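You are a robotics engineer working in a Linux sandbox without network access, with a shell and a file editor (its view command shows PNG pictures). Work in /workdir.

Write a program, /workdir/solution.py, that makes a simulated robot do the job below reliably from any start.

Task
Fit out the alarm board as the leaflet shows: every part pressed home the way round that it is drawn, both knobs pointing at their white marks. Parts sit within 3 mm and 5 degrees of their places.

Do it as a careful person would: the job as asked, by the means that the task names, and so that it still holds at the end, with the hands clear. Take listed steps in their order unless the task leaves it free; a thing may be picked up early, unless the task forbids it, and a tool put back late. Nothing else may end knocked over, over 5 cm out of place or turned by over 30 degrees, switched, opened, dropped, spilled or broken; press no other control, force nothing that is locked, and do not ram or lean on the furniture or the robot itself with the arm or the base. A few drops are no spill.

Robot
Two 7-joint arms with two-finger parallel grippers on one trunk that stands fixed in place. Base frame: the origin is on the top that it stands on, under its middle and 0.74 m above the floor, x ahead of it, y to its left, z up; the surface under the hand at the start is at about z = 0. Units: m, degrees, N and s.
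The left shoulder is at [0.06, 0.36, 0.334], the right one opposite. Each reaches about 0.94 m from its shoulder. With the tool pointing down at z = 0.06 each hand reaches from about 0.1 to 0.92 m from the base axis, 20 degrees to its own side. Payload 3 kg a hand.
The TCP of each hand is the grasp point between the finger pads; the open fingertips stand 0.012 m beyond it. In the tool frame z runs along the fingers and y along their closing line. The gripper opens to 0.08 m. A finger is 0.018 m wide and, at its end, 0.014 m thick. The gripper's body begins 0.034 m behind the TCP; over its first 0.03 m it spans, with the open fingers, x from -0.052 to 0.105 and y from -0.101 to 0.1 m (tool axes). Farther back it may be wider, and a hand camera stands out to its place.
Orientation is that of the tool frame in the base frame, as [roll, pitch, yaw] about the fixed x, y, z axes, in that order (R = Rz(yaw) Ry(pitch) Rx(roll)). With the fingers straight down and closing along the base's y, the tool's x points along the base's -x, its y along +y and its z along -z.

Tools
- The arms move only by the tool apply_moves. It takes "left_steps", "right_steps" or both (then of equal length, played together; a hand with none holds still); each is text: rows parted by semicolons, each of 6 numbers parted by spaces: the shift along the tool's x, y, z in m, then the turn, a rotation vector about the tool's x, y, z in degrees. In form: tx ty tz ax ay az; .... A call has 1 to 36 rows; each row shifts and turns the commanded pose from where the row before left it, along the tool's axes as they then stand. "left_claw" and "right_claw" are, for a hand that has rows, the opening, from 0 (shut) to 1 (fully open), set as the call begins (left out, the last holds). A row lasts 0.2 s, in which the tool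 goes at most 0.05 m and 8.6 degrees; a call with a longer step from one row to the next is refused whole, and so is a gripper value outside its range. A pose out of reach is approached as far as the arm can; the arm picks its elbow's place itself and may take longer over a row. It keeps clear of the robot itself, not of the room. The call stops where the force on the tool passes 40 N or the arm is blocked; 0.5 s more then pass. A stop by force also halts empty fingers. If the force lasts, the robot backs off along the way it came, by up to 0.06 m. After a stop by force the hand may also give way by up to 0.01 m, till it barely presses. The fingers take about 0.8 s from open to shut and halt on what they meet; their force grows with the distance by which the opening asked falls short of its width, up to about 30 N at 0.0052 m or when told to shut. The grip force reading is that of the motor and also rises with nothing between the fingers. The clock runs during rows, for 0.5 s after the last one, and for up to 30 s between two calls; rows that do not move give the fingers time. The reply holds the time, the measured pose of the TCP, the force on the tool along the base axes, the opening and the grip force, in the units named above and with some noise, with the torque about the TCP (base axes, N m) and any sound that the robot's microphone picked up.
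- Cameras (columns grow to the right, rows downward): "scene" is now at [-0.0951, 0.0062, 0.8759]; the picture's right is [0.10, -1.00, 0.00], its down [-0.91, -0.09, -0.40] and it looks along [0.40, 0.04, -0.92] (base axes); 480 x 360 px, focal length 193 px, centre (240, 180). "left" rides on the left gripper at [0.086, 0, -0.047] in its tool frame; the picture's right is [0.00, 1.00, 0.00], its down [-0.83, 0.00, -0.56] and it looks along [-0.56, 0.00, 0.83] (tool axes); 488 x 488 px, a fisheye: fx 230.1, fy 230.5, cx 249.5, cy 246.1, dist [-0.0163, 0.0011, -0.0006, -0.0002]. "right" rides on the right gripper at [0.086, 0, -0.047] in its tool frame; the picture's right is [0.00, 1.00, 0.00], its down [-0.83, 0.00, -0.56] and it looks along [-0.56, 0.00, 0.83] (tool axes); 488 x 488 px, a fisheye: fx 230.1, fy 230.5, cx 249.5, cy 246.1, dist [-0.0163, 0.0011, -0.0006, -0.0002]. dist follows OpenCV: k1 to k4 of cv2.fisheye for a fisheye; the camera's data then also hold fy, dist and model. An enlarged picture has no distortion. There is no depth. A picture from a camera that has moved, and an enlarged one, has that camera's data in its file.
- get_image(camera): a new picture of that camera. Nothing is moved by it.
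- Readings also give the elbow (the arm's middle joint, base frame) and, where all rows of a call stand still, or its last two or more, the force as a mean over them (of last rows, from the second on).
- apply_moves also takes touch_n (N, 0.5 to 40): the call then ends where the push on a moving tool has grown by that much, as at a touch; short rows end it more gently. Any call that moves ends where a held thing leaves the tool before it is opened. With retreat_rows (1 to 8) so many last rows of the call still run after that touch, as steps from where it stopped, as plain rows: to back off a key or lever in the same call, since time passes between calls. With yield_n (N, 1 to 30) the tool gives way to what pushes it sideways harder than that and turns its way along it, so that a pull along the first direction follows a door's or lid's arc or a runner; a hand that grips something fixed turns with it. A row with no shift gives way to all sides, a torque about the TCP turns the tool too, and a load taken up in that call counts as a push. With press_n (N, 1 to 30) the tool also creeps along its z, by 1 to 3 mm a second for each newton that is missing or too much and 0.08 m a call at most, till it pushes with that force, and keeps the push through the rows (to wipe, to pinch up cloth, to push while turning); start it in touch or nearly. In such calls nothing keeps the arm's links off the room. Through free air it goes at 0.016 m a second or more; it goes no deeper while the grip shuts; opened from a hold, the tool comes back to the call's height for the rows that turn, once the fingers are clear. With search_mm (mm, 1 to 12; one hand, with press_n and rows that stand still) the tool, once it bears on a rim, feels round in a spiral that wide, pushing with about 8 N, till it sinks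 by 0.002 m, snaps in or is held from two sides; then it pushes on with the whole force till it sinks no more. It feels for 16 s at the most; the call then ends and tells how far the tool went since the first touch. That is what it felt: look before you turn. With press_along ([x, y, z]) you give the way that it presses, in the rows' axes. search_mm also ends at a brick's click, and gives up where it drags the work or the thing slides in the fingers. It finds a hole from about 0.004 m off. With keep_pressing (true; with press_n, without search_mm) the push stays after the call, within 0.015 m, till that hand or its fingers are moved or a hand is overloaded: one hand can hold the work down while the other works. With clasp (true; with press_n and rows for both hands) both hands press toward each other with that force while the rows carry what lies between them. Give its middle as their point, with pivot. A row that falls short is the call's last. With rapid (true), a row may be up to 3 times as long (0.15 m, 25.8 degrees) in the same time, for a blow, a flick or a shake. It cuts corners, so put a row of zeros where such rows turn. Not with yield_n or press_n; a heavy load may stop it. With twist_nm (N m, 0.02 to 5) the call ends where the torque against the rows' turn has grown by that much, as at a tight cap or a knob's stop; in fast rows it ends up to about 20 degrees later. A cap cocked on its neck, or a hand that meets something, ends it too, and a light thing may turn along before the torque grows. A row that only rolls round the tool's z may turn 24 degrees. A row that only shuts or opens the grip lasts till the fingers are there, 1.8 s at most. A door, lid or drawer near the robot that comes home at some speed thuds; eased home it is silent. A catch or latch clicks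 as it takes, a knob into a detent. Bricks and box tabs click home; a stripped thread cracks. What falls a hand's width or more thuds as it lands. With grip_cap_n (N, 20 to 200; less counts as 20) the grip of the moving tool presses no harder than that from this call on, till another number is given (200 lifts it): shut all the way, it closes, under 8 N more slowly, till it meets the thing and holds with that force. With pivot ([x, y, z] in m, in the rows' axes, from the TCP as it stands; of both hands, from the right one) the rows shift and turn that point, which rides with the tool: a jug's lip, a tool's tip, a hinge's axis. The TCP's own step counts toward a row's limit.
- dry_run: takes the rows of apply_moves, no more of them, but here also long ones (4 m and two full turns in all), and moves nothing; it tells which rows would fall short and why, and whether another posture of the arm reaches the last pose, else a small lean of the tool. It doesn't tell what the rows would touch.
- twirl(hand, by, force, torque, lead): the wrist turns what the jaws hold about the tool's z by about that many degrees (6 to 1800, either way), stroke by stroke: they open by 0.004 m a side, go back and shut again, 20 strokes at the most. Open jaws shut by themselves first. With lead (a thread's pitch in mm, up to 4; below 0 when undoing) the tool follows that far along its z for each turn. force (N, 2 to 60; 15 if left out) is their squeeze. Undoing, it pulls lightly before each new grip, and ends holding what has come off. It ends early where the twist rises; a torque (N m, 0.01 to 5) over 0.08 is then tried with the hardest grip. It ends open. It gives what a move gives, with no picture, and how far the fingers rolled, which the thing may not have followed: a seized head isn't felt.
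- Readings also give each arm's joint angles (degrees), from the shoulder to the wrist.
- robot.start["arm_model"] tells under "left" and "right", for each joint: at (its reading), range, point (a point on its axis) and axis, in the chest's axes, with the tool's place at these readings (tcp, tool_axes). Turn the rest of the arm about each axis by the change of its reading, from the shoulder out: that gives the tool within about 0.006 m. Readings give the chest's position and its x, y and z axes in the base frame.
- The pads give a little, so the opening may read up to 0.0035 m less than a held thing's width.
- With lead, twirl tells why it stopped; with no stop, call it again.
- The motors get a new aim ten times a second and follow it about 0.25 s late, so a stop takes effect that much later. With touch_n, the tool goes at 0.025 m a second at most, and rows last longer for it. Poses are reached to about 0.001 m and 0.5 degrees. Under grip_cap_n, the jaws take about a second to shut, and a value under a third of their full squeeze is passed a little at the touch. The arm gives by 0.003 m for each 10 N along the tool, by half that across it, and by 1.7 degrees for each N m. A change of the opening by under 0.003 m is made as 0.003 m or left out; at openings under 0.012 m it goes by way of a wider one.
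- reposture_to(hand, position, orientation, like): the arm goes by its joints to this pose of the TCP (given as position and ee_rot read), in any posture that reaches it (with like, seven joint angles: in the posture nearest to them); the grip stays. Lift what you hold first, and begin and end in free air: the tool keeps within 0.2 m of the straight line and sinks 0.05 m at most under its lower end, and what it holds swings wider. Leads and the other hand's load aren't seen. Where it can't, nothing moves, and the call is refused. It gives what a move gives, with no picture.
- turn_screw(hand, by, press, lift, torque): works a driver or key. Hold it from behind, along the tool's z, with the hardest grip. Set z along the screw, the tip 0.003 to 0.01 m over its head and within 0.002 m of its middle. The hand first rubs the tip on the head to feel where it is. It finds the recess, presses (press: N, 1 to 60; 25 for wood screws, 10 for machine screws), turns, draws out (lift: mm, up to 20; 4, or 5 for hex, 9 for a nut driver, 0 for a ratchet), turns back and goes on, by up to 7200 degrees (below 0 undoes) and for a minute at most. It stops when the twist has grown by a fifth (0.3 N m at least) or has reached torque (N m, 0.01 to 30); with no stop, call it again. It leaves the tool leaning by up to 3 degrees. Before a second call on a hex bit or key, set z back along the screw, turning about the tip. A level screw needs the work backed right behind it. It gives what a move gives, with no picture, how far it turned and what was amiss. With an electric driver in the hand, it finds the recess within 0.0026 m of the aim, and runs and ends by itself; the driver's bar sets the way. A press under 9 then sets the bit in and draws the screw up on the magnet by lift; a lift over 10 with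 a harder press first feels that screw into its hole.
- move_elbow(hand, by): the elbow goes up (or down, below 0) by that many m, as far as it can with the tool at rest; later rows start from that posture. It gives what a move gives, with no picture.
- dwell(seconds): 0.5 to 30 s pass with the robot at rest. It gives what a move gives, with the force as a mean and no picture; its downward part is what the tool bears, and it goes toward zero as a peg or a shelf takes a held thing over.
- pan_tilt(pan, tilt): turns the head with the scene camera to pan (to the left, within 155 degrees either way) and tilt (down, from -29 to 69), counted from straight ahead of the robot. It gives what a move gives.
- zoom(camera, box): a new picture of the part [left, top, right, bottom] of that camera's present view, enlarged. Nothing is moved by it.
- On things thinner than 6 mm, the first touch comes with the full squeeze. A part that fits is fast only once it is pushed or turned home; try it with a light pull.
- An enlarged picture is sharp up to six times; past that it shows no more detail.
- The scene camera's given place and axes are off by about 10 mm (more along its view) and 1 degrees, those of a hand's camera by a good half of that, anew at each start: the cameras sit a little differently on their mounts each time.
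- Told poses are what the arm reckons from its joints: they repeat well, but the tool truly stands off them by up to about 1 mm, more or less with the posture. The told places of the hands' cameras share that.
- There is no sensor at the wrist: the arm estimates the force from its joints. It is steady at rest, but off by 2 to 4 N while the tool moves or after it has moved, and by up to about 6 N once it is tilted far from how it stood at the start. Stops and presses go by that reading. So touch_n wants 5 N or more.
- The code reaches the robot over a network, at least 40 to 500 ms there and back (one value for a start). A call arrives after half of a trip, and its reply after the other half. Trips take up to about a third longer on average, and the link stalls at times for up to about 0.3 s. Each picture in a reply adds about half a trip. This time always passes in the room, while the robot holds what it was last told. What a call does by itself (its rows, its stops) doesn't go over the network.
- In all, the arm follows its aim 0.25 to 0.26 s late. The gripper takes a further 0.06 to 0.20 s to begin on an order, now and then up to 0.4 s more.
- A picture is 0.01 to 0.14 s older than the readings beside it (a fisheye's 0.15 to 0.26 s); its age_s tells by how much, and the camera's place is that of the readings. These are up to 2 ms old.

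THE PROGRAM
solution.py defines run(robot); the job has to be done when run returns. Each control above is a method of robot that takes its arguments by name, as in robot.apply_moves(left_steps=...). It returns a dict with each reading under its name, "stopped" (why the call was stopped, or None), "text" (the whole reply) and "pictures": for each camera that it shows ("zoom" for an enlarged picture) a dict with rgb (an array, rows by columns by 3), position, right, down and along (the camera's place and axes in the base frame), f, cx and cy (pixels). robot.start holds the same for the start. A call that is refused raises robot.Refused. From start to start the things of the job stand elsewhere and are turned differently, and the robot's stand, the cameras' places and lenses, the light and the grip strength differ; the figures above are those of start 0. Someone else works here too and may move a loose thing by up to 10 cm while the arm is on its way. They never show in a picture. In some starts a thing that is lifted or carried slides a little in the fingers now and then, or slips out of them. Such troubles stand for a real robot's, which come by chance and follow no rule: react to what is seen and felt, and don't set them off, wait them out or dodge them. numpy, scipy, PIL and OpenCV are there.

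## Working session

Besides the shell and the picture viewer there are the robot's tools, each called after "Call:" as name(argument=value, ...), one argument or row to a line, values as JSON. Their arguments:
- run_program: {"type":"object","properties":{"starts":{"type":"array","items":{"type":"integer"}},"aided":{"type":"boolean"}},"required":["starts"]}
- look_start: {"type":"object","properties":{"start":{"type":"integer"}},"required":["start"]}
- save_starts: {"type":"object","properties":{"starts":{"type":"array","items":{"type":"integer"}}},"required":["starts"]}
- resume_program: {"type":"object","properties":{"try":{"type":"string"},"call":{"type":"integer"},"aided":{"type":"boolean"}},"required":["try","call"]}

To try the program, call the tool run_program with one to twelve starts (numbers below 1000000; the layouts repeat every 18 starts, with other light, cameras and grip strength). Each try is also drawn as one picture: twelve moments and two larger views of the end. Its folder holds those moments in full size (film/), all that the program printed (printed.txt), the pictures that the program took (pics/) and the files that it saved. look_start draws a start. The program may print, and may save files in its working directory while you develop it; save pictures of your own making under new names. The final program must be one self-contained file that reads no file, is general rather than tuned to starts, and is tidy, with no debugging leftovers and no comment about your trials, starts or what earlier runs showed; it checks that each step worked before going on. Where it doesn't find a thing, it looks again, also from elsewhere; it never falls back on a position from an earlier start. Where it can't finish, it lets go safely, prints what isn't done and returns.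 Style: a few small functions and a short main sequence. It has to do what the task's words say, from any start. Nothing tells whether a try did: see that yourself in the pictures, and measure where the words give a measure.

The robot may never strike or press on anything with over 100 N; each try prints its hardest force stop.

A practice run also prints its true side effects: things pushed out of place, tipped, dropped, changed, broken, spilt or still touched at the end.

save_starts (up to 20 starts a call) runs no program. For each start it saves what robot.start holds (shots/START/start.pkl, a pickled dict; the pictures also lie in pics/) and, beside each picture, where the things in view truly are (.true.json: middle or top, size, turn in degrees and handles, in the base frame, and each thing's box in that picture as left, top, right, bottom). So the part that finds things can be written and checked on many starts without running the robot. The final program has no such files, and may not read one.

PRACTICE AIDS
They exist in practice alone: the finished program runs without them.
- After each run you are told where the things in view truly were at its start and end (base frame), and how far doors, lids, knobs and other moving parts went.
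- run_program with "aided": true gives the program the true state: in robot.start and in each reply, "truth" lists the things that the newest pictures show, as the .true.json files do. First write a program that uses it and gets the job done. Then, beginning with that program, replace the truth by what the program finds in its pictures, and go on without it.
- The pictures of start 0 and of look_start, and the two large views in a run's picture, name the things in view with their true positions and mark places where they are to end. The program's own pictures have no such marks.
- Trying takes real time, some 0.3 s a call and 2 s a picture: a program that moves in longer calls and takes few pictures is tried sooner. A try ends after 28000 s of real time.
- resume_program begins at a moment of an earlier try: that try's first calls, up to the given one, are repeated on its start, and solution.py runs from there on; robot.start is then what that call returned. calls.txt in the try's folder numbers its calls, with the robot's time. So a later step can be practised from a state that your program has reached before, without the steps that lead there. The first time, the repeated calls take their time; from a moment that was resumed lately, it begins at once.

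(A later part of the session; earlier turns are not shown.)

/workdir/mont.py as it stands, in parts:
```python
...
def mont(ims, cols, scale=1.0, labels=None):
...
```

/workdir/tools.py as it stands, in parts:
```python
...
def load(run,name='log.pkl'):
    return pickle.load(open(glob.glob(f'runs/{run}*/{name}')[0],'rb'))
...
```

```bash
cd /workdir && cat src/fit.py src/search.py src/models.py src/kinem.py
```

```text
from shape import *
# ---------------------------------------------------------------- fitting shapes to the edges in pictures

def cast(things, view, pixels):
    """Depth and colour at pixels, for (shape, pose) pairs."""
    rays = view.rays(pixels)
    cameras = [inverse(pose) @ view.pose for _, pose in things]
    hits = np.array([shape.cast(T[:3, 3], rays @ T[:3, :3].T) for (shape, _), T in zip(things, cameras)])
    depth, colour = hits[hits[:, 0].argmin(0), :, np.arange(len(rays))].T
    return depth, colour.astype(int)


def outline(shape, pose, view, others):
    """The edge points of a shape that show, with their pixels, normals, colours on each side and weights."""
    T = inverse(view.pose) @ pose
    points, normals = apply(T, shape.edges[:, 0]), shape.edges[:, 2:] @ T[:3, :3].T
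    facing = (np.einsum("nkj,nj->nk", normals, points) < 0).sum(1)
    sharp = (normals[:, 0] * normals[:, 1]).sum(1)
    keep = np.flatnonzero(((facing == 1) | ((facing == 2) & (sharp < 0.8))) & view.shows(view.project(points), 6))
    pixels = view.project(points[keep])
    along = view.project(points[keep] + shape.edges[keep, 1] @ T[:3, :3].T) - pixels
    across = unit(along)[:, ::-1] * [1, -1]
    depth, colour = cast([(shape, pose), *others, *view.fingers], view, np.r_[pixels - 1.5 * across, pixels + 1.5 * across, pixels])
    colour = colour.reshape(3, -1)[:2].T
    crease = colour[:, 0] == colour[:, 1]
    seen = (depth.reshape(3, -1)[2] > points[keep, 2] - 0.25 * MM) & ~(crease & (sharp[keep] > 0.3))
    weight = np.minimum(np.linalg.norm(along, axis=1) / 5, 1) * np.where(crease, 0.4, 1)
    return keep[seen], pixels[seen], across[seen], colour[seen], weight[seen]


def find_edges(view, pixels, across, colours, reach):
    """Along each normal, the offsets of the likeliest edges in the picture and how good they are."""
    steps = np.arange(-reach - 3, reach + 4)
    spots = pixels[:, None] + steps[None, :, None] * across[:, None]
    profile = sum(view.sample(spots + k * across[:, None, ::-1] * [1, -1], view.image) for k in (-2, 0, 2)) / 3
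    slope = np.linalg.norm(profile[:, 4:-2] - profile[:, 2:-4], axis=2)
    contrast = np.linalg.norm(profile[:, 5:-1] - profile[:, 1:-5], axis=2) / (profile[:, 3:-3].max(2) + 25)
    quality = contrast ** 2 / (contrast ** 2 + 0.2 ** 2)
    for side, beside in zip(colours.T[..., None], (spots[:, :-6], spots[:, 6:])):
        quality *= np.where(side < 0, 1, 0.1 + 0.9 * np.maximum(view.resembles(beside, side), 0.3 * view.resembles(beside, 0)))
    before, here, after = slope[:, :-2], slope[:, 1:-1], slope[:, 2:]
    quality = quality[:, 1:-1] * ((here > before) & (here >= after))
    offset = steps[4:-4] + 0.5 * (after - before) / np.maximum(2 * here - before - after, 1e-6)
    best = np.argsort(-quality, axis=1)[:, :4]
    return np.take_along_axis(offset, best, 1).clip(-reach, reach), np.take_along_axis(quality, best, 1)


def nudge(shape, pose, steps):
    """The pose shifted and turned about the shape's middle, in its own axes, by each row of steps."""
    moves = np.tile(np.eye(4), (len(steps), 1, 1))
    moves[:, :3, :3] = Rotation.from_rotvec(steps[:, 3:]).as_matrix()
    moves[:, :3, 3] = shape.centre + steps[:, :3] - moves[:, :3, :3] @ shape.centre
    return pose @ moves


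def fit(shape, pose, views, spread, others=(), blurs=(1.5, 0.8, 0.4, 0.25)):
    """The pose nearby at which a shape lies on the edges in the pictures, and the share of its outline that is found.

    spread is how far the pose may be off, in mm and degrees along its own axes; blurs are the mm that each round forgives.
    """
    prior, moved = np.diag((np.array(spread) * np.repeat([MM, np.pi / 180], 3)) ** -2.0), np.zeros(6)
    for blur in blurs:
        rows = []
        for view in views:
            index, pixels, across, colours, weight = outline(shape, pose, view, others)
            if len(index):
                T, points, width = inverse(view.pose) @ pose, shape.edges[index, 0], max(blur * MM * view.scale, 1.0)
                slope = np.c_[across * view.f, (across * (view.middle - pixels)).sum(1)] / apply(T, points)[:, 2:] @ T[:3, :3]
                offsets, quality = find_edges(view, pixels, across, colours, int(2.5 * width) + 3)
                rows.append((np.c_[slope, np.cross(points - shape.centre, slope)] / width, offsets / width, quality, weight,
                             colours[:, 0] != colours[:, 1]))
        if not rows:
            return pose, 0.0
        (slopes, offsets, quality, weight, border), step = map(np.concatenate, zip(*rows)), np.zeros(6)
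        for width in np.geomspace(1, 0.65, 8):
            miss = offsets - (slopes @ step)[:, None]
            match = quality * np.exp(-0.5 * (miss / width) ** 2)
            share = match / (match.sum(1, keepdims=True) + 0.08) * weight[:, None] / (3 * width) ** 2
            step = step + np.linalg.solve((slopes.T * share.sum(1)) @ slopes + prior,
                                          slopes.T @ (share * miss).sum(1) - prior @ (moved + step))
        pose, moved = nudge(shape, pose, step[None])[0], moved + step
    near = (quality * np.exp(-0.5 * miss ** 2)).max(1)
    return pose, float(np.average(1.1 * near / (near + 0.1), weights=weight * border + 1e-9))
from fit import *
# ---------------------------------------------------------------- searching pictures for shapes by their colours

def match(shape, poses, views, blur=0.0, sparse=1):
    """How well the colours in the pictures agree with the shape at each pose, from 0 to 1."""
    total, trust = np.zeros(len(poses)), np.full(len(poses), 1e-3)
    for view in views:
        T = (inverse(view.pose) @ poses).astype(np.float32)
        middles = T[:, :3, :3] @ shape.centre + T[:, :3, 3]
        inside = np.flatnonzero(view.shows(view.project(middles)))
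        toward = np.rint(-3 * np.einsum("nij,ni->nj", T[inside, :3, :3], unit(middles[inside]))).astype(int)
        _, first, group = np.unique(toward @ [100, 10, 1], return_index=True, return_inverse=True)
        for k, direction in enumerate(toward[first]):
            points, colours, weights = (row[::sparse] for row in shape.pattern(tuple(direction)))
            rows = inside[group == k]
            pixels = view.project(points @ T[rows, :3, :3].transpose(0, 2, 1) + T[rows, None, :3, 3])
            visible = view.shows(pixels)
            agreement = np.where(visible, view.resembles(pixels, colours, blur), 0.25) @ weights * sparse
            total[rows] += visible.mean(1) ** 6 * agreement
            trust[rows] += visible.mean(1) ** 6
    return total / trust


def polish(shape, pose, views, spread):
    """The pose nearby, within a spread in mm and degrees, at which the colours agree best, and its score."""
    random, spread = np.random.default_rng(0), np.array(spread) * np.repeat([MM, np.pi / 180], 3)
    mean = np.zeros(6)
    for width in np.geomspace(spread, 0.1 * spread, 12):
        steps = mean + width * random.normal(size=(160, 6))
        scores = match(shape, nudge(shape, pose, steps), views, blur=width[0]) - 0.003 * ((steps / spread) ** 2).sum(1)
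        mean = steps[np.argsort(-scores)[:8]].mean(0)
    poses = nudge(shape, pose, mean[None])
    return poses[0], match(shape, poses, views)[0]


def likely_spots(shape, spots, views, most):
    """Those spots at which the colours of the shape stand out most from their surroundings."""
    _, colours, weights = shape.pattern((0, 0, 3))
    mix = np.bincount(colours, np.abs(weights), len(COLOURS)) * (np.array(COLOURS) != "pale")
    response = np.zeros(len(spots))
    for view in views:
        share = np.tensordot(mix, view.maps, 1).astype(np.float32)
        near, far = (cv2.blur(share, (int(k * shape.radius * view.scale),) * 2) for k in (1.1, 3))
        pixels = view.pixels(spots + shape.centre[2] * UP)
        inside = view.shows(pixels)
        column, row = pixels[inside].astype(int).T
        response[inside] = np.maximum(response[inside], (near - far)[row, column])
    best = np.argsort(-response)[:most]
    return spots[best[response[best] > 0.2 * response.max(initial=0.01)]]


def upended(up):
    """The turn that brings a side of a thing to the top."""
    axis = np.cross(up, UP)
    return twist(np.r_[0, 0, 0, np.arccos(np.clip(up[2], -1, 1)) * (unit(axis) if axis.any() else np.eye(3)[0])])


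def resting(shape, attitude):
    """The shape in that attitude, standing on the origin with its middle above it."""
    return shift(*-apply(attitude, shape.centre)[:2], -apply(attitude, shape.corners)[:, 2].min()) @ attitude


def search(shape, views, spots, spread, ups=(UP,), most=400, keep=4):
    """The best (pose, score) pairs for a shape that rests over one of the spots with one of the given sides up."""
    spots = likely_spots(shape, spots, views, most)
    yaws = np.linspace(0, 360, 36 if shape.radius > 0.03 else 18, endpoint=False)
    turns = [resting(shape, turn("z", yaw) @ upended(up)) for up in ups for yaw in yaws]
    poses = np.tile(turns, (len(spots), 1, 1))
    poses[:, :3, 3] += np.repeat(spots, len(turns), 0)
    scores, found = match(shape, poses, views, blur=spread[0] * MM, sparse=3) + 0.04 * poses[:, 2, 2], []
    middles = poses[:, :3, :3] @ shape.centre + poses[:, :3, 3]
    while len(found) < keep and scores.max(initial=0) > 0.1:
        best = scores.argmax()
        found.append(polish(shape, poses[best], views, spread))
        near = np.linalg.norm(middles - middles[best], axis=1) < shape.radius
        alike = (poses[:, :3, :3] * poses[best, :3, :3]).sum((1, 2)) > 2.2
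        scores = np.where(near & alike, 0, scores - 0.06 * near)
    return sorted(found, key=lambda pair: -pair[1])


def grid(middle, reach, step, z=0.0):
    """Spots on a level grid."""
    x, y = (m + np.arange(-r, r + step / 2, step) for m, r in zip(middle, np.broadcast_to(reach, 2)))
    return np.stack(np.meshgrid(x, y, [z], indexing="ij"), -1).reshape(-1, 3)
from shape import *
# ---------------------------------------------------------------- the things of the job, in mm

def plug(length, width):
    return hull(box("black", length - 1.6, width - 1.6, 0, 0), box("black", length, width, 0.8, 7))


def plate(colour, length, width, low=7.0, high=8.6):
    return hull(box(colour, length - 1.6, width, low, high), box(colour, length, width - 1.6, low, high))


def key_top(colour):
    return [hull(box(colour, 16, 16, 0, 11), box(colour, 14, 14, 12, 12))]


PLUGS = {"memory chip": (33, 11), "controller": (38, 13), "relay": (16, 11), "siren": (12, 12), "display": (44, 14),
         "smoke sensor": (24, 12), "motion sensor": (20, 9), "terminal block": (9, 16)}
BODIES = {
    "memory chip": [box("black", 37, 14, 7, 12, bevel=0.3), lathe("pale", [(2.7, 12), (2.7, 12.05)], -14, sides=12)],
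    "controller": [plate("blue", 44.8, 18.8), *(box("black", 38, 2, 8.6, 16.2, 2, y) for y in (-8.3, 8.3)),
                   box("pale", 9.2, 9, 8.6, 13.15, -17.8, bevel=0.5), box("pale", 3.4, 5.9, 8.6, 10.7, 11, bevel=0.3),
                   lathe("black", [(5.35, 8.6), (5.35, 9.3)], sides=4)],
    "relay": [box("blue", 22, 17, 7, 24, bevel=0.4)],
    "siren": [lathe("black", [(11.5, 7), (11.5, 22), (10.5, 23)])],
    "display": [plate("board", 80, 36), box("black", 70.8, 24.9, 8.6, 16.6, bevel=0.3), box("lime", 64, 15.1, 16.6, 16.7),
                box("pale", 40, 2.5, 8.6, 9.4, -18, 15.55)],
    "smoke sensor": [plate("blue", 33, 22), lathe("rust", [(10, 8.6), (10, 13.6)], -5),
                     lathe("pale", [(9.45, 13.6), (9.45, 17.5), (7.4, 23.6)], -5), box("blue", 7, 7, 8.6, 13.6, 11.4, 3, 0.3)],
    "motion sensor": [plate("board", 33, 25), box("pale", 23, 23, 8.6, 13.6, -4, bevel=0.3),
                      lathe("pale", [(10.5, 13.6), (10.5, 18.6), (9.7, 22), (7.4, 25), (4, 27), (0.2, 27.7)], -4, sides=20),
                      *(box("orange", 6, 6, 8.6, 13.6, 12, y, 0.3) for y in (-5, 5))],
    "terminal block": [box("green", 16, 22, 7, 24, bevel=0.5), *(box("black", 0.1, 4.4, 12.1, 17.6, 8, y) for y in (-7, 0, 7)),
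                       *(lathe("pale", [(2.5, 24), (2.5, 24.1)], 0, y, 10) for y in (-7, 0, 7))],
    "knob": [lathe("black", [(10, 0), (10, 14.8), (9.1, 16)]), box("pale", 2.1, 8.6, 16, 16.1, 0, 4.6),
             box("pale", 2, 0.4, 3, 14, 0, 10)],
    "red key": key_top("red"), "yellow key": key_top("yellow"), "green key": key_top("green")}
SHAPES = {name: Shape(solids + ([plug(*PLUGS[name])] if name in PLUGS else [])) for name, solids in BODIES.items()}

# The places on the board in the leaflet's order: the part, and x, y, z of its foot. All parts face as the board does.
PLACES = [("memory chip", -12, -2, 15), ("controller", -68, -2, 15), ("relay", 33, -2, 15), ("siren", 74, -2, 15),
          ("display", -52, 44, 15), ("smoke sensor", 74, 46, 15), ("motion sensor", 24, 46, 15),
          ("terminal block", 86, -46, 15), ("knob", -78, -46, 21.5), ("knob", -40, -46, 21.5),
          ("red key", -6, -46, 19.5), ("yellow key", 24, -46, 19.5), ("green key", 54, -46, 19.5)]


def mount(name, x, y, low):
    """What a board or tray has for taking a part."""
    if name in PLUGS:
        return walls("black", PLUGS[name][0] + 5.4, PLUGS[name][1] + 5.4, low, low + 8, x, y)
    if name == "knob":
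        return [box("pale", 12.4, 12.4, low, 21.5, x, y, 0.3), lathe("pale", [(3, 21.5), (3, 30.3)], x, y, 12),
                box("pale", 2, 6, low, low + 0.1, x, y + 14.5)]
    return [box(name.split()[0], 20.3, 20.3, low, low + 0.1, x, y), box("black", 13.1, 13.1, low, 19, x, y, 0.3),
            box("pale", 5.8, 5.8, 19, 24.3, x, y, 0.2)]


def tray(colour, holders):
    return Shape([box(colour, 220, 280, 0, 5), *walls(colour, 220, 280, 5, 13, thick=3, chamfer=0),
                  *(solid for name, x, y in holders for solid in mount(name, x, y, 5))], 2 * MM)


BOARD = Shape([box("board", 202, 142, 12.4, 14), lathe("pale", [(2.5, 14), (2.5, 14.1)], -35, -2, 12),
               *(solid for name, x, y, _ in PLACES for solid in mount(name, x, y, 14))], 2 * MM)
FINGER = Shape([box("black", 18, 10.5, -5.5, 12, 0, 5.25),
                hull(box("pale", 18, 4.5, 12, 12, 0, 12.75), box("pale", 21, 10.5, -8, -8, 0, 15.75)),
                hull(box("pale", 21, 10.5, -8, -8, 0, 15.75), box("pale", 22, 19, -34, -20, 0, 17.5))])
from geo import *
# ---------------------------------------------------------------- arm kinematics

def spins(axis, angles):
    cross = np.cross(np.eye(3), axis)
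    return np.eye(3) + np.sin(angles)[:, None, None] * cross + (1 - np.cos(angles))[:, None, None] * cross @ cross


def angle_about(axis, a, b):
    """The turn about an axis that takes a toward b."""
    return np.arctan2(np.cross(a, b) @ axis, (a * b).sum(-1) - (a @ axis) * (b @ axis))


def two_turns(first, second, a, b, branch):
    """The turns about two square axes that together take a to b; nan where there are none."""
    between = (b @ first)[..., None] * first + (a @ second)[..., None] * second
    rest = (a * a).sum(-1) - (between * between).sum(-1)
    between = between + (branch * np.sqrt(np.where(rest < 0, np.nan, rest)))[:, None] * np.cross(first, second)
    return angle_about(first, between, b), angle_about(second, a, between)


class Kinematics:
    """Forward and inverse kinematics of one arm, for many postures at once."""

    def __init__(self, start, side):
        model, chest = start["arm_model"][side], np.array(start["chest position"])
        self.rest, self.limits = np.radians(model["at"]), np.radians(model["range"]).T
        self.points, self.axes = np.array(model["point"]) + chest, unit(np.array(model["axis"]))
        self.tool = frame(np.array(model["tool_axes"]).T, model["tcp"] + chest)

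    def forward(self, q):
        """For rows of joint angles: the tool's poses, and the middles of balls that cover the arm from the elbow on."""
        T, points, axes = np.tile(np.eye(4), (len(q), 1, 1)), [], []
        for point, axis, change in zip(self.points, self.axes, (q - self.rest).T):
            points.append(T[:, :3, :3] @ point + T[:, :3, 3])
            axes.append(T[:, :3, :3] @ axis)
            T[:, :3, :3] = T[:, :3, :3] @ spins(axis, change)
            T[:, :3, 3] = points[-1] - T[:, :3, :3] @ point
        T = T @ self.tool
        balls = [points[3] + part * (points[4] - points[3]) + side * 0.06 * axes[3 if part < 0.5 else 5]
                 for part in (0, 0.35, 0.7, 1) for side in (-1, 1)]
        return T, np.stack(balls + [points[6] - back * T[:, :3, 2] for back in (-0.02, 0.07, 0.13)], 1)

    def postures(self, pose):
        """Rows of joint angles that reach a pose, found for each degree of the last joint."""
        (shoulder, _, _, elbow, wrist, _, hand), axes = self.points, self.axes
        last, wrist_branch, shoulder_branch = (grid.ravel() for grid in np.meshgrid(
            np.arange(*self.limits[:, 6], np.radians(1)) - self.rest[6], (-1, 1), (-1, 1)))
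        whole = pose @ inverse(self.tool)
        seen = spins(axes[6], last) @ (apply(inverse(whole), shoulder) - hand) + hand - wrist
        fore, upper = wrist - elbow, shoulder - elbow
        cosine = (fore @ fore + upper @ upper - (seen * seen).sum(1)) / (2 * np.linalg.norm(fore) * np.linalg.norm(upper))
        bent = angle_about(axes[3], fore, upper)
        bend = bent - np.sign(bent) * np.arccos(np.where(np.abs(cosine) < 0.985, cosine, np.nan))
        lower = [bend, *two_turns(axes[4], axes[5], seen, spins(axes[3], -bend) @ upper - fore, wrist_branch), last]
        R = whole[:3, :3]
        for axis, change in zip(axes[:2:-1], lower[::-1]):
            R = R @ spins(axis, -change)
        swing, lean = two_turns(axes[0], axes[1], axes[2], R @ axes[2], shoulder_branch)
        roll = angle_about(axes[2], axes[1], spins(axes[1], -lean) @ spins(axes[0], -swing) @ R @ axes[1])
        q = (np.array([swing, lean, roll, *lower]).T + self.rest - self.limits[0]) % (2 * np.pi) + self.limits[0]
        return q[((q > self.limits[0] + 0.06) & (q < self.limits[1] - 0.06)).all(1)]

    def strain(self, q):
        """How awkward postures are: near a joint's limit, or with the elbow or the wrist swung out."""
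        gap = np.minimum(q - self.limits[0], self.limits[1] - q)
        near = np.maximum(0, 1 - gap / np.radians([20, 20, 20, 12, 20, 20, 25]))
        return (near ** 2 + [0.03, 0, 0.25, 0, 0.08, 0, 0.01] * q ** 2).sum(1)
```

```bash
cd /workdir && cat tools.py t9.py base.py cat.py
```

```text
import sys,os; os.environ['OMP_NUM_THREADS']='1'; os.environ['OPENBLAS_NUM_THREADS']='1'; sys.path.insert(0,'src')
import pickle,glob,json,time
from view import *
from fit import *
from search import *
from models import *
from mont import mont
np.set_printoptions(precision=2,suppress=True,linewidth=200)
PAL=np.array([(0,0,0),(200,200,200),(200,150,120),(160,160,160),(170,220,240),(0,0,255),(0,60,170),(0,140,255),(0,230,255),(90,230,170),(90,255,90),(0,110,0),(255,140,40)],np.float32)
def load(run,name='log.pkl'):
    return pickle.load(open(glob.glob(f'runs/{run}*/{name}')[0],'rb'))
def ray0(p):
    h,w=p['rgb'].shape[:2]; return np.array(p['along'])+np.array(p['right'])*(w/2-p['cx'])/p['f']+np.array(p['down'])*(h/2-p['cy'])/p['f']
def dist0(p): return min(1.2,(p['position'][2]-0.012)/max(0.2,-ray0(p)[2]))
def aim(p): return p['position']+ray0(p)*dist0(p)
def fingers(tool,w): return [(FINGER,tool@turn('z',a)@shift(0,w/2,0)) for a in(0,180)]
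def mk(p,dist=None):
    tool=frame(p['tool'][1],p['tool'][0]) if 'tool' in p else np.eye(4)
    v=View(p,dist or dist0(p),tool,fingers(tool,p['width']) if 'tool' in p else []); v.p=p; v.cam=p.get('cam'); return v
def table_colour(views,B):
    a=np.arange(200)*2*np.pi/200; c=np.c_[np.cos(a),np.sin(a)]; c/=np.abs(c).max(1,keepdims=True)
    P=apply(B,np.c_[c*[0.125,0.095],0*a]); out=[]
    for v in views:
        u=v.pixels(P); out.append(v.sample(u[None],v.raw)[0][v.shows(u)])
    out=np.concatenate(out); return np.median(out/out.mean(1,keepdims=True),0)
def classes(v):
    m=v.maps**2; m[1]*=0.1; return (np.einsum('khw,kc->hwc',m,PAL)/(m.sum(0)[...,None]+1e-3)+(1e-3/(m.sum(0)[...,None]+1e-3))*np.array([255,0,255])).astype(np.uint8)
def tpose(t): return shift(*t['centre'][:2],t['foot_top_z'][0])@turn('z',t['yaw'])
def overlay(view,fitted,hiding=[],scale=1,rot=2,rgb=None):
    im=cv2.resize(np.ascontiguousarray((view.raw if rgb is None else rgb)[...,::-1]),None,fx=scale,fy=scale,interpolation=cv2.INTER_CUBIC)
    im=(255*(im.clip(0,255)/255.)**0.7).astype(np.uint8)
    for k,(sh,T) in enumerate(fitted):
        _,px,_,c,_=outline(sh,T,view,fitted[:k]+fitted[k+1:]+hiding)
        for u,cc in zip(px,c): cv2.circle(im,tuple((((u+0.5)*scale-0.5)*16).round().astype(int)),13,(255,0,255) if cc[0]!=cc[1] else (255,255,0),-1,cv2.LINE_AA,4)
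    return np.ascontiguousarray(np.rot90(im,rot))
def show(T): return (T[:3,3]*1e3).round(1),Rotation.from_matrix(T[:3,:3]).as_euler('xyz',degrees=True).round(1)
RUNS=['008']+[f'009_start{s}' for s in (2,3,6,8,9,11,12,15,16,17)]
def dimfit(spec,dims,free,views,poses,spread,blurs=(1,0.6,0.4,0.3,0.25),step=0.8*MM,dimsd=1.0,others=None,aspect=False):
    """dims shared, one pose per view (spread in mm, deg). spec(dims,view)->solids"""
    dims=dict(dims); poses=list(poses); prior=(np.array(spread)*np.repeat([MM,np.pi/180],3))**-2.; moved=np.zeros((len(views),6)); nf=len(free)+aspect
    for blur in blurs:
        rows=[];cache={}
        for vi,(v,pose) in enumerate(zip(views,poses)):
            solids=spec(dims,v); key=np.concatenate([s[1] for s in solids]).round(5).tobytes()
            if key not in cache:
                sh=Shape(solids,step); E=sh.edges
                dV=[np.concatenate([s[1] for s in spec({**dims,k:dims[k]+1e-3},v)])-sh.corners for k in free]
                starts=np.cumsum([0]+[len(s[1]) for s in solids]); cnt=[len(Shape([s_],step).edges) for s_ in solids]
                IA=[];IB=[];TT=[]; o=0
                for si,m in enumerate(cnt):
                    P=solids[si][1]; e=E[o:o+m]; o+=m
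                    d=unit(e[:,1]); rel=P[None]-e[:,None,0]; t=(rel*d[:,None]).sum(2); off=np.linalg.norm(rel-t[...,None]*d[:,None],axis=2)
                    a=np.where((off<1e-8)&(t<0),t,-9).argmax(1); b=np.where((off<1e-8)&(t>0),t,9).argmin(1)
                    ta=t[np.arange(m),a]; tb=t[np.arange(m),b]
                    IA+=list(a+starts[si]); IB+=list(b+starts[si]); TT+=list(-ta/(tb-ta))
                IA,IB,TT=map(np.array,(IA,IB,TT))
                cache[key]=sh,np.array([(d[IA]*(1-TT[:,None])+d[IB]*TT[:,None])/1e-3 for d in dV])
            sh,dE=cache[key]
            idx,px,ac,col,w=outline(sh,pose,v,others[vi] if others else [])
            if not len(idx): rows.append(None); continue
            T=inverse(v.pose)@pose; P=sh.edges[idx,0]; width=max(blur*MM*v.scale,1.)
            sl=np.c_[ac*v.f,(ac*(v.middle-px)).sum(1)]/apply(T,P)[:,2:]@T[:3,:3]
            o,q=find_edges(v,px,ac,col,int(2.5*width)+3)
            Jd=np.einsum('knj,nj->nk',dE[:,idx],sl) if len(free) else np.zeros((len(idx),0))
            if aspect: Jd=np.c_[Jd,0.01*ac[:,1]*(px[:,1]-v.middle[1])]
            rows.append((np.c_[sl,np.cross(P-sh.centre,sl)]/width,Jd/width,o/width,q,w,sh,col[:,0]!=col[:,1]))
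        y=np.zeros(nf); xs=np.zeros((len(views),6))
        for width in np.geomspace(1,0.65,8):
            H=np.eye(nf)/dimsd**2; g=-y/dimsd**2; back=[]; fnd=[]
            for vi,r in enumerate(rows):
                if r is None: back.append(None); continue
                Jp,Jd,o,q,w,_,bd=r; miss=o-(Jp@xs[vi]+Jd@y)[:,None]; m=q*np.exp(-0.5*(miss/width)**2)
                s=m/(m.sum(1,keepdims=True)+0.08)*w[:,None]/(3*width)**2; S=s.sum(1); e=(s*miss).sum(1)
                A=np.linalg.inv((Jp.T*S)@Jp+np.diag(prior)); Bm=(Jp.T*S)@Jd; gp=Jp.T@e-prior*(moved[vi]+xs[vi])
                H+=(Jd.T*S)@Jd-Bm.T@A@Bm; g+=Jd.T@e-Bm.T@A@gp; back.append((A,Bm,gp))
                near=(q*np.exp(-0.5*miss**2)).max(1); fnd.append(np.average(1.1*near/(near+.1),weights=w*bd+1e-9))
            dy=np.linalg.solve(H,g) if nf else y; y=y+dy
            for vi,b in enumerate(back):
                if b: xs[vi]+=b[0]@(b[2]-b[1]@dy)
        for vi,r in enumerate(rows):
            if r: poses[vi]=nudge(r[5],poses[vi],xs[vi][None])[0]
        moved+=xs
        for k,d in zip(free,y): dims[k]+=d
    sd=np.sqrt(np.diag(np.linalg.inv(H))) if nf else []
    print('found %.2f'%np.mean(fnd),' '.join(f'{k}={dims[k]:.2f}'+(f'({s:.2f})' if s>0.1 else '') for k,s in zip(free,sd)),'aspect%% %.3f'%y[-1] if aspect else '')
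    return dims,poses
def calibrated(run,tag,dist=None,C={}):
    if not C: C.update(pickle.load(open('tmp/cals.pkl','rb')))
    cal,tc,Bs=C[run]; out=[]
    for p in load(run):
        if p['tag']==tag:
            v=mk(p,dist).balance(tc[p['cam']]); v.run=run
            if v.cam in cal: v.pose=v.tool@cal[v.cam]@inverse(v.tool)@v.told
            v.B=Bs.get(v.cam,Bs['left']); out.append(v)
    return out
from tools import *
from scipy.optimize import least_squares
def hand_eye(views,poses,B):
    P=BOARD.corners[:8]
    def res(x): 
        out=[(v.project(apply(inverse(v.tool@twist(x[:6])@inverse(v.tool)@v.told)@B@twist([x[6],x[7],0,0,0,x[8]]),P))-v.pixels(apply(T,P))).ravel()/v.scale/MM for v,T in zip(views,poses)]
        return np.r_[np.concatenate(out),x[:6]/0.03]
    r=least_squares(res,np.zeros(9),loss='soft_l1',f_scale=0.5); x=r.x
    return twist(x[:6]),B@twist([x[6],x[7],0,0,0,x[8]]),np.sqrt((r.fun**2).mean())
out={};ims=[]
for run in RUNS:
    L=load(run); T=load(run,'truth.pkl'); t0=time.time()
    v=mk(L[0]); u=v.pixels(grid((0.14,0),(0.05,0.2),0.01)); tc={'scene':np.median(v.sample(u[None],v.raw)[0],0)}; v.balance(tc['scene'])
    F=search(BOARD,[v],grid((0.35,0),(0.25,0.45),0.01),[8,8,6,1,1,5],most=150); B=F[0][0]
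    print(run,'scene',np.array([f[1] for f in F]),show(B),T['alarm board']['centre'],T['alarm board']['yaw'],round(time.time()-t0,1))
    v=mk(L[1]).balance(tc['scene']); 
    cal={};Bs={}
    for h in('left','right'):
        V=[mk(p) for p in L if p['tag']=='board' and p['cam']==h]; tc[h]=table_colour(V,B); poses=[];sc=[]
        for v in V:
            v.balance(tc[h]); F=search(BOARD,[v],grid(B[:2,3],0.05,0.008),[7,7,8,1,1,5],keep=3)
            P,s=fit(BOARD,F[0][0],[v],[5,5,8,2,2,3],blurs=(3,2,1,0.5,0.3)); poses.append(P); sc+=[F[0][1],s]
        B1=shift(*poses[0][:2,3])@turn('z',np.degrees(np.arctan2(poses[0][1,0],poses[0][0,0])))
        cal[h],Bs[h],rms=hand_eye(V,poses,B1)
        v=mk([p for p in L if p['tag']=='fingers' and p['cam']==h][0],0.1).balance(tc[h]); v.pose=v.tool@cal[h]@inverse(v.tool)@v.told
        fs=v.fingers; v.fingers=[]; 
        pads=Shape([box('black',18,10.5,-5.5,12,0,g*(5.25+v.p['width']*500)) for g in(-1,1)])
        P,s=fit(pads,v.tool,[v],[2,2,2,.1,.1,.1],blurs=(2,1.5,1,.5,.3))
        print('  ',h,np.array(sc),'rms %.2f'%rms,show(Bs[h])[0][:2],show(Bs[h])[1][2],'pads',show(inverse(v.tool)@P)[0],round(s,2),round(time.time()-t0,1))
        if len(ims)<4: ims.append(overlay(v,fs))
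    out[run]=(cal,tc,Bs)
pickle.dump(out,open('tmp/cals.pkl','wb')); cv2.imwrite('tmp/a.png',mont(ims,4,1))
import numpy as np, pickle, cv2
from scipy.spatial.transform import Rotation as Rot
D=np.diag([-1.,1,-1])
def Rz(a): return Rot.from_euler('z',a,degrees=True).as_matrix()
def Ry(a): return Rot.from_euler('y',a,degrees=True).as_matrix()
def Rx(a): return Rot.from_euler('x',a,degrees=True).as_matrix()
CAMP=np.array([0.086,0,-0.047])
class Bot:
    def __init__(s,robot):
        s.robot=robot; s.r=robot.start; s.log=[]
        s.truth={}
        s.note(s.r)
    def note(s,r):
        for t in r.get('truth',[]) if isinstance(r.get('truth'),list) else r.get('truth',{}).get('things',[]):
            n=t['name']
            if n=='pointer knob' and n in s.truth and np.linalg.norm(np.subtract(s.truth[n]['centre'],t['centre']))>0.01: n+='2'
            s.truth[n]=t
    def pose(s,h):
        return np.array(s.r[h+'_position']), Rot.from_euler('xyz', s.r[h+'_ee_rot'], degrees=True).as_matrix()
    def rows(s,p0,R0,p1,R1,ds=0.045,da=8.0):
        rv=Rot.from_matrix(R0.T@R1).as_rotvec()
        n=int(max(1,np.ceil(np.linalg.norm(p1-p0)/ds),np.ceil(np.degrees(np.linalg.norm(rv))/da)))
        out=[]
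        for i in range(n):
            R=R0@Rot.from_rotvec(rv*i/n).as_matrix()
            out.append(list(R.T@(p1-p0)/n)+list(np.degrees(rv)/n))
        return out
    def send(s,h,rows,**k):
        k={(h+'_claw' if a=='claw' else a):b for a,b in k.items()}
        s.r=s.robot.apply_moves(**{h+'_steps':'; '.join(' '.join('%.6f'%v for v in r) for r in rows)},**k)
        return s.r
    def go(s,h,p,R,ds=0.045,da=8.0,still=2,**k):
        p0,R0=s.pose(h)
        r=s.send(h,s.rows(p0,R0,np.array(p,float),R,ds,da)+[[0]*6]*still,**k)
        if r['stopped']: print('STOP',r['stopped'][:12],r['stopped'][32:75])
        return r
    def pic(s,cam,box=None,tag=''):
        r=s.robot.zoom(camera=cam,box=[int(round(b)) for b in box]) if box is not None else s.robot.get_image(camera=cam)
        p=dict(r['pictures']['zoom' if box is not None else cam]); p['tag']=tag; p['cam']=cam; p['box']=box
        if cam!='scene': p['tool']=s.pose(cam); p['width']=s.r[cam+'_gripper_width']
        s.note(r); p['truth']=dict(s.truth)
        s.log.append(p); return p
    def pix(s,h,X):
        p,R=s.pose(h); c=R.T@(np.array(X)-p)-CAMP
        v=np.array([c[1],-0.8276*c[0]-0.5613*c[2],-0.5613*c[0]+0.8276*c[2]])
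        th=np.arctan2(np.hypot(v[0],v[1]),v[2])
        return np.array([249.5,246.1])+230*th*(1-0.0163*th*th)*v[:2]/max(1e-9,np.hypot(v[0],v[1]))
    def shot(s,h,X,half=42,tag=''):
        u=np.clip(s.pix(h,X),half,488-half); return s.pic(h,[u[0]-half,u[1]-half,u[0]+half,u[1]+half],tag)
    def up(s,h):
        e0=s.r[h+'_elbow']; t=s.r['clock']; s.r=s.robot.move_elbow(hand=h,by=0.2); print(h,'elbow',e0,s.r[h+'_elbow'],s.r[h+'_joint angles'],round(s.r['clock']-t,1))
    def save(s): pickle.dump(s.log,open('log.pkl','wb'))
import sys,re
out=[]
for f in sys.argv[1:]:
    s=open(f).read()
    s=re.sub(r'^from (geo|shape|fit|kinem|models|view|search|world|arm|job|look|plan) import \*\n','',s,flags=re.M)
    out.append(s.strip('\n')+'\n')
open('solution.py','w').write('\n\n'.join(out))
```

```bash
cd /workdir && cat exp4.py mont.py && ls shots/0 shots/0/pics && python3 -c "
import json
t=json.load(open('shots/0/pics/000_scene.true.json'))
th=t if isinstance(t,list) else t.get('things',t)
for x in th[:4]: print(x)
print(len(th))
for x in th: print(x['name'],x.get('centre'),x.get('yaw'),x.get('foot_top_z'))
"; ls runs; ls runs/009_start2; python3 -c "
import pickle
L=pickle.load(open('runs/009_start2/log.pkl','rb'))
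for p in L: print(p['tag'],p['cam'],p['box'],p['rgb'].shape,round(p['f']),p['position'])
"
```

```text
DOWN=turn('y',180)
def run(robot):
    b=Bot(robot)
    try: main(b,robot)
    finally: b.save()
def main(b,robot):
    K={h:Kinematics(robot.start,h) for h in ('left','right')}
    def best(h,T):
        q=K[h].postures(T)
        if not len(q): return None,np.inf
        c=K[h].strain(q); return q[c.argmin()],c.min()
    def rp(h,T):
        q,s=best(h,T)
        if s>0.9: print('no ik',h,T[:3,3],s); return False
        b.r=robot.reposture_to(hand=h,position=T[:3,3].tolist(),orientation=Rotation.from_matrix(T[:3,:3]).as_euler('xyz',degrees=True).tolist(),like=np.degrees(q).tolist())
        return True
    def go(h,T,**k): return b.go(h,T[:3,3],T[:3,:3],**k)
    def rep(h,tag,T):
        r=b.r; p,R=b.pose(h); e=inverse(T)@frame(R,p)
        print(tag,(e[:3,3]*1e3).round(1),np.degrees(rotvec(e)).round(1),'F',r[h+'_contact_force'],'w',r[h+'_gripper_width'],'|',r['text'][:r['text'].find('clock')].strip()[:150],r.get('heard'))
    for h in K:
        p,R=b.pose(h); b.go(h,[p[0]-0.03,p[1],0.37],R)
    park={h:shift(0.36,0.36*s,0.55)@DOWN for h,s in (('left',1),('right',-1))}
    for h in K: rp(h,park[h])
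    b.r=robot.pan_tilt(pan=0,tilt=62)
    b.pic('scene',None,'scene'); b.pic('scene',[120,80,360,260],'scene')
    h='right'
    rp(h,shift(0.36,-0.22,0.12)@DOWN); b.shot(h,[0.3,-0.25,0],130,'keys')
    T=dict(b.truth)
    b.send(h,[[0]*6],claw=0.3)
    rp(h,shift(0.5,-0.45,0.25)@DOWN)
    for yaw,tilts in ((-90,(35,42,52,62)),(90,(52,58,64,72))):
      for ay in tilts:
        R=turn('x',-ay)@turn('z',yaw)@DOWN; z0=0.03+max(0,ay-30)*(0.0016 if R[2,0]<0 else 0.0005)
        if not rp(h,shift(0.57,-0.54,z0)@R): continue
        b.send(h,[[0]*6])
        n=min(35,int((z0-0.008)/0.0015)); go(h,shift(0.57,-0.54,z0-n*0.0015)@R,touch_n=6,ds=0.00151,still=0); z=b.pose(h)[0][2]
        print('tilt',yaw,ay,'camz %.2f'%R[2,0],'h %.1f'%(z*1e3),'from',z0,b.r[h+'_contact_force'],np.round(b.r[h+'_joint angles']))
        go(h,shift(0.57,-0.54,0.10)@R)
      rp(h,shift(0.5,-0.45,0.25)@DOWN)
    rp(h,park[h])
    B=shift(0.2705,0.0225,0)@turn('z',15.6)
    for name,h,xy,tip,wid,wrong in (('memory chip','right',(-12,-2),7.5,14,0),('red key top','left',(-6,-46),2,16,0),('yellow key top','left',(24,-46),2,16,90)):
        t=T[name]; print('=====',name,t['centre'],t['yaw'])
        P=shift(*t['centre'][:2],t['foot_top_z'][0])@turn('z',t['yaw'])
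        zs=0.015+(0.0075 if 'knob' in name else 0.005 if 'key' in name else 0)
        S=B@shift(xy[0]*MM,xy[1]*MM,zs)@turn('z',wrong)
        Gs=[turn('z',a)@shift(0,0,(tip+12)*MM)@DOWN for a in (0,180)]
        c=np.array([max(best(h,shift(0,0,0.06)@P@G)[1],best(h,shift(0,0,0.05)@S@G)[1]) for G in Gs]); G=Gs[c.argmin()]
        if not rp(h,shift(0,0,0.06)@P@G): continue
        go(h,shift(0,0,0.02)@P@G,claw=(wid+10)/80); go(h,P@G,touch_n=8)
        b.send(h,[[0]*6],claw=0)
        go(h,shift(0,0,0.08)@P@G)
        b.shot(h,b.pose(h)[0],65,'own '+name)
        if not rp(h,shift(0,0,0.05)@S@G): return
        go(h,shift(0,0,0.013)@S@G)
        b.shot(h,b.pose(h)[0],65,'hover '+name)
        go(h,shift(0,0,-0.003)@S@G,touch_n=6,ds=0.0015,still=0); rep(h,'touch',S@G)
        for n in (12,25):
            b.send(h,[[0]*6]*8,press_n=n); rep(h,'press %d'%n,S@G)
        if 0:
            b.send(h,[[0,0,0,0,0,5]]*12,press_n=8,twist_nm=0.3); rep(h,'twist',S@G)
            b.send(h,[[0]*6]*8,press_n=20); rep(h,'press',S@G)
        b.shot(h,b.pose(h)[0],65,'pressed '+name)
        b.send(h,[[0]*6],claw=(wid+8)/80)
        p,R=b.pose(h); b.go(h,p+[0,0,0.08],R); b.shot(h,S[:3,3],65,'after '+name)
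        rp(h,park[h])
import sys, cv2, numpy as np
def mont(ims, cols, scale=1.0, labels=None):
    ims=[cv2.resize(i,None,fx=scale,fy=scale,interpolation=cv2.INTER_CUBIC if scale>1 else cv2.INTER_AREA) if scale!=1 else i for i in ims]
    h=max(i.shape[0] for i in ims); w=max(i.shape[1] for i in ims)
    rows=(len(ims)+cols-1)//cols
    out=np.zeros((rows*h,cols*w,3),np.uint8)
    for k,i in enumerate(ims):
        if i.ndim==2: i=np.dstack([i]*3)
        out[k//cols*h:k//cols*h+i.shape[0],k%cols*w:k%cols*w+i.shape[1]]=i
        if labels: cv2.putText(out,str(labels[k]),(k%cols*w+3,k//cols*h+13),0,0.45,(0,255,255),1)
    return out
if __name__=='__main__':
    out,cols,scale,rot=sys.argv[1],int(sys.argv[2]),float(sys.argv[3]),int(sys.argv[4])
    ims=[np.ascontiguousarray(np.rot90(cv2.imread(f),rot)) for f in sys.argv[5:]]
    cv2.imwrite(out,mont(ims,cols,scale,[f.split('/')[-1] for f in sys.argv[5:]]))
shots/0:
pics
start.pkl

shots/0/pics:
000_left.json
000_left.png
000_left.true.json
000_right.json
000_right.png
000_right.true.json
000_scene.json
000_scene.png
000_scene.true.json
{'name': 'alarm board', 'centre': [0.271, 0.023, 0.016], 'size': [0.212, 0.152, 0.031], 'yaw': 16.0, 'tilt': 0, 'foot_top_z': [0.0, 0.031], 'box': [229, 162, 268, 208]}
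{'name': 'memory chip', 'centre': [0.337, 0.282, 0.011], 'size': [0.037, 0.014, 0.012], 'yaw': 8.0, 'tilt': 0, 'foot_top_z': [0.005, 0.017]}
{'name': 'controller module', 'centre': [0.328, 0.233, 0.014], 'size': [0.045, 0.019, 0.017], 'yaw': -90.0, 'tilt': 0, 'foot_top_z': [0.006, 0.023], 'box': [202, 166, 211, 171]}
{'name': 'blue relay', 'centre': [0.31, 0.364, 0.014], 'size': [0.022, 0.017, 0.024], 'yaw': 30.0, 'tilt': 90, 'foot_top_z': [0.005, 0.022]}
15
alarm board [0.271, 0.023, 0.016] 16.0 [0.0, 0.031]
memory chip [0.337, 0.282, 0.011] 8.0 [0.005, 0.017]
controller module [0.328, 0.233, 0.014] -90.0 [0.006, 0.023]
blue relay [0.31, 0.364, 0.014] 30.0 [0.005, 0.022]
round siren [0.325, -0.199, 0.017] -35.0 [0.005, 0.028]
display module [0.398, 0.256, 0.014] -90.0 [0.006, 0.023]
motion sensor [0.406, -0.139, 0.019] 168.0 [0.005, 0.033]
smoke sensor [0.392, -0.21, 0.017] -82.0 [0.005, 0.029]
green terminal block [0.42, -0.081, 0.008] 137.0 [0.0, 0.016]
pointer knob [0.244, 0.283, 0.013] -166.0 [0.005, 0.021]
pointer knob [0.21, 0.234, 0.013] 105.0 [0.005, 0.021]
alarm leaflet [0.607, 0.057, 0.133] -93.0 [0.0, 0.265]
beige parts tray [0.328, 0.285, 0.007] -90.0 [0.0, 0.013]
grey parts tray [0.349, -0.229, 0.007] -90.0 [0.0, 0.013]
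orange t-shirt [0.375, 0.566, 0.007] None None
002_start1
003_start0
004_start0
005_start0
006_start0
007_start0
008_start1
009_start11
009_start12
009_start15
009_start16
009_start17
009_start2
009_start3
009_start6
009_start8
009_start9
010_start0
011_start0
012_start0
calls.txt
film
film.png
log.pkl
moves.txt
pics
printed.txt
solution.py
truth.pkl
scene scene [120, 80, 360, 260] (360, 480, 3) 436 [-0.0887 -0.      0.8809]
scene scene [180, 85, 300, 175] (360, 480, 3) 872 [-0.0887 -0.      0.8809]
tile scene [np.float64(152.4632045950768), np.float64(173.76927648156274), np.float64(236.4632045950768), np.float64(236.76927648156274)] (360, 480, 3) 1245 [-0.0887 -0.      0.8809]
tile scene [np.float64(214.5681137307143), np.float64(173.77548697247633), np.float64(298.5681137307143), np.float64(236.77548697247633)] (360, 480, 3) 1245 [-0.0887 -0.      0.8809]
tile scene [np.float64(276.6730228663518), np.float64(173.7816974633899), np.float64(360.6730228663518), np.float64(236.7816974633899)] (360, 480, 3) 1245 [-0.0887 -0.      0.8809]
tile scene [np.float64(156.99873214011387), np.float64(135.0169392403475), np.float64(240.99873214011387), np.float64(198.0169392403475)] (360, 480, 3) 1245 [-0.0887 -0.      0.8809]
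tile scene [np.float64(212.92350009458434), np.float64(135.02253171714295), np.float64(296.92350009458437), np.float64(198.02253171714295)] (360, 480, 3) 1245 [-0.0887 -0.      0.8809]
tile scene [np.float64(268.8482680490548), np.float64(135.0281241939384), np.float64(352.8482680490548), np.float64(198.0281241939384)] (360, 480, 3) 1245 [-0.0887 -0.      0.8809]
fingers left [np.float64(139.5), np.float64(244.8737308328474), np.float64(359.5), np.float64(464.8737308328474)] (488, 488, 3) 287 [0.3336 0.4203 0.377 ]
board left [np.float64(140.05760354913065), np.float64(135.840345738522), np.float64(360.05760354913065), np.float64(355.840345738522)] (488, 488, 3) 426 [ 0.3172 -0.0802  0.2558]
board left [np.float64(139.835642972051), np.float64(135.97583447653923), np.float64(359.835642972051), np.float64(355.97583447653926)] (488, 488, 3) 426 [ 0.2193 -0.0801  0.1861]
board left [np.float64(139.75759251141395), np.float64(135.6977599883985), np.float64(359.7575925114139), np.float64(355.6977599883985)] (488, 488, 3) 426 [0.3345 0.035  0.1864]
board left [np.float64(139.93863659485615), np.float64(136.17171273772016), np.float64(359.9386365948561), np.float64(356.17171273772016)] (488, 488, 3) 426 [ 0.4133 -0.0661  0.1967]
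survey left [np.float64(149.6891141624946), np.float64(67.1357180961817), np.float64(349.6891141624946), np.float64(267.1357180961817)] (488, 488, 3) 395 [0.3458 0.1899 0.3616]
survey left [np.float64(149.6853446317739), np.float64(179.23387483083025), np.float64(349.6853446317739), np.float64(379.23387483083025)] (488, 488, 3) 454 [0.3458 0.1899 0.3616]
survey left [np.float64(43.09150570897589), np.float64(57.94380964338774), np.float64(303.0915057089759), np.float64(317.94380964338774)] (488, 488, 3) 186 [0.4194 0.2756 0.2474]
fingers right [np.float64(139.5), np.float64(244.8737308328474), np.float64(359.5), np.float64(464.8737308328474)] (488, 488, 3) 287 [ 0.3337 -0.4202  0.3769]
board right [np.float64(139.4532280912067), np.float64(136.37459386036673), np.float64(359.4532280912067), np.float64(356.37459386036676)] (488, 488, 3) 426 [ 0.3166 -0.0806  0.2558]
board right [np.float64(139.5), np.float64(135.26188435550827), np.float64(359.5), np.float64(355.2618843555083)] (488, 488, 3) 425 [ 0.2195 -0.0797  0.1862]
board right [np.float64(139.1477369914499), np.float64(135.20603720105305), np.float64(359.1477369914499), np.float64(355.20603720105305)] (488, 488, 3) 425 [ 0.3336 -0.1948  0.1856]
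board right [np.float64(139.22961971479674), np.float64(136.8336629288705), np.float64(359.22961971479674), np.float64(356.83366292887047)] (488, 488, 3) 425 [ 0.4133 -0.0935  0.1962]
survey right [np.float64(149.03022239072007), np.float64(67.47438859202322), np.float64(349.03022239072004), np.float64(267.4743885920232)] (488, 488, 3) 395 [ 0.3456 -0.3498  0.3618]
survey right [np.float64(149.1300484129181), np.float64(179.3988147448399), np.float64(349.1300484129181), np.float64(379.3988147448399)] (488, 488, 3) 454 [ 0.3456 -0.3498  0.3618]
survey right [np.float64(195.8966803483603), np.float64(58.70971666629097), np.float64(455.8966803483603), np.float64(318.709716666291)] (488, 488, 3) 186 [ 0.4188 -0.435   0.2469]
```

View /workdir/start0/pics/000_scene.png

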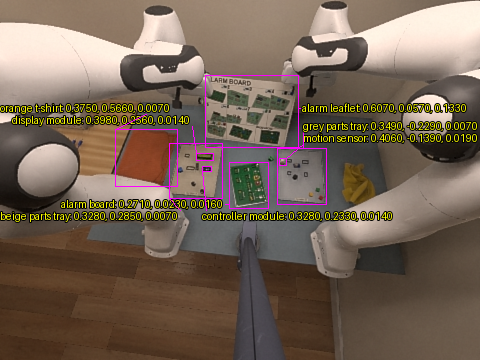

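```bash
cd /workdir && cat > tmp/v1.py <<'E'
from tools import *
ims=[]
for run in ['009_start2','009_start9']:
    L=load(run)
    ims+=[p['rgb'][...,::-1] for p in L if p['tag']=='tile']
cv2.imwrite('tmp/a.png',mont(ims,3,1))
E
PYTHONPATH=. python3 tmp/v1.py
```

```text
Traceback (most recent call last):
  File "/workdir/tmp/v1.py", line 1, in <module>
    from tools import *
  File "/workdir/tools.py", line 3, in <module>
    from view import *
  File "/workdir/src/view.py", line 1, in <module>
    from shape import *
  File "/workdir/src/shape.py", line 1, in <module>
    from geo import *
  File "/workdir/src/geo.py", line 3, in <module>
    import cv2
ModuleNotFoundError: No module named 'cv2'
```

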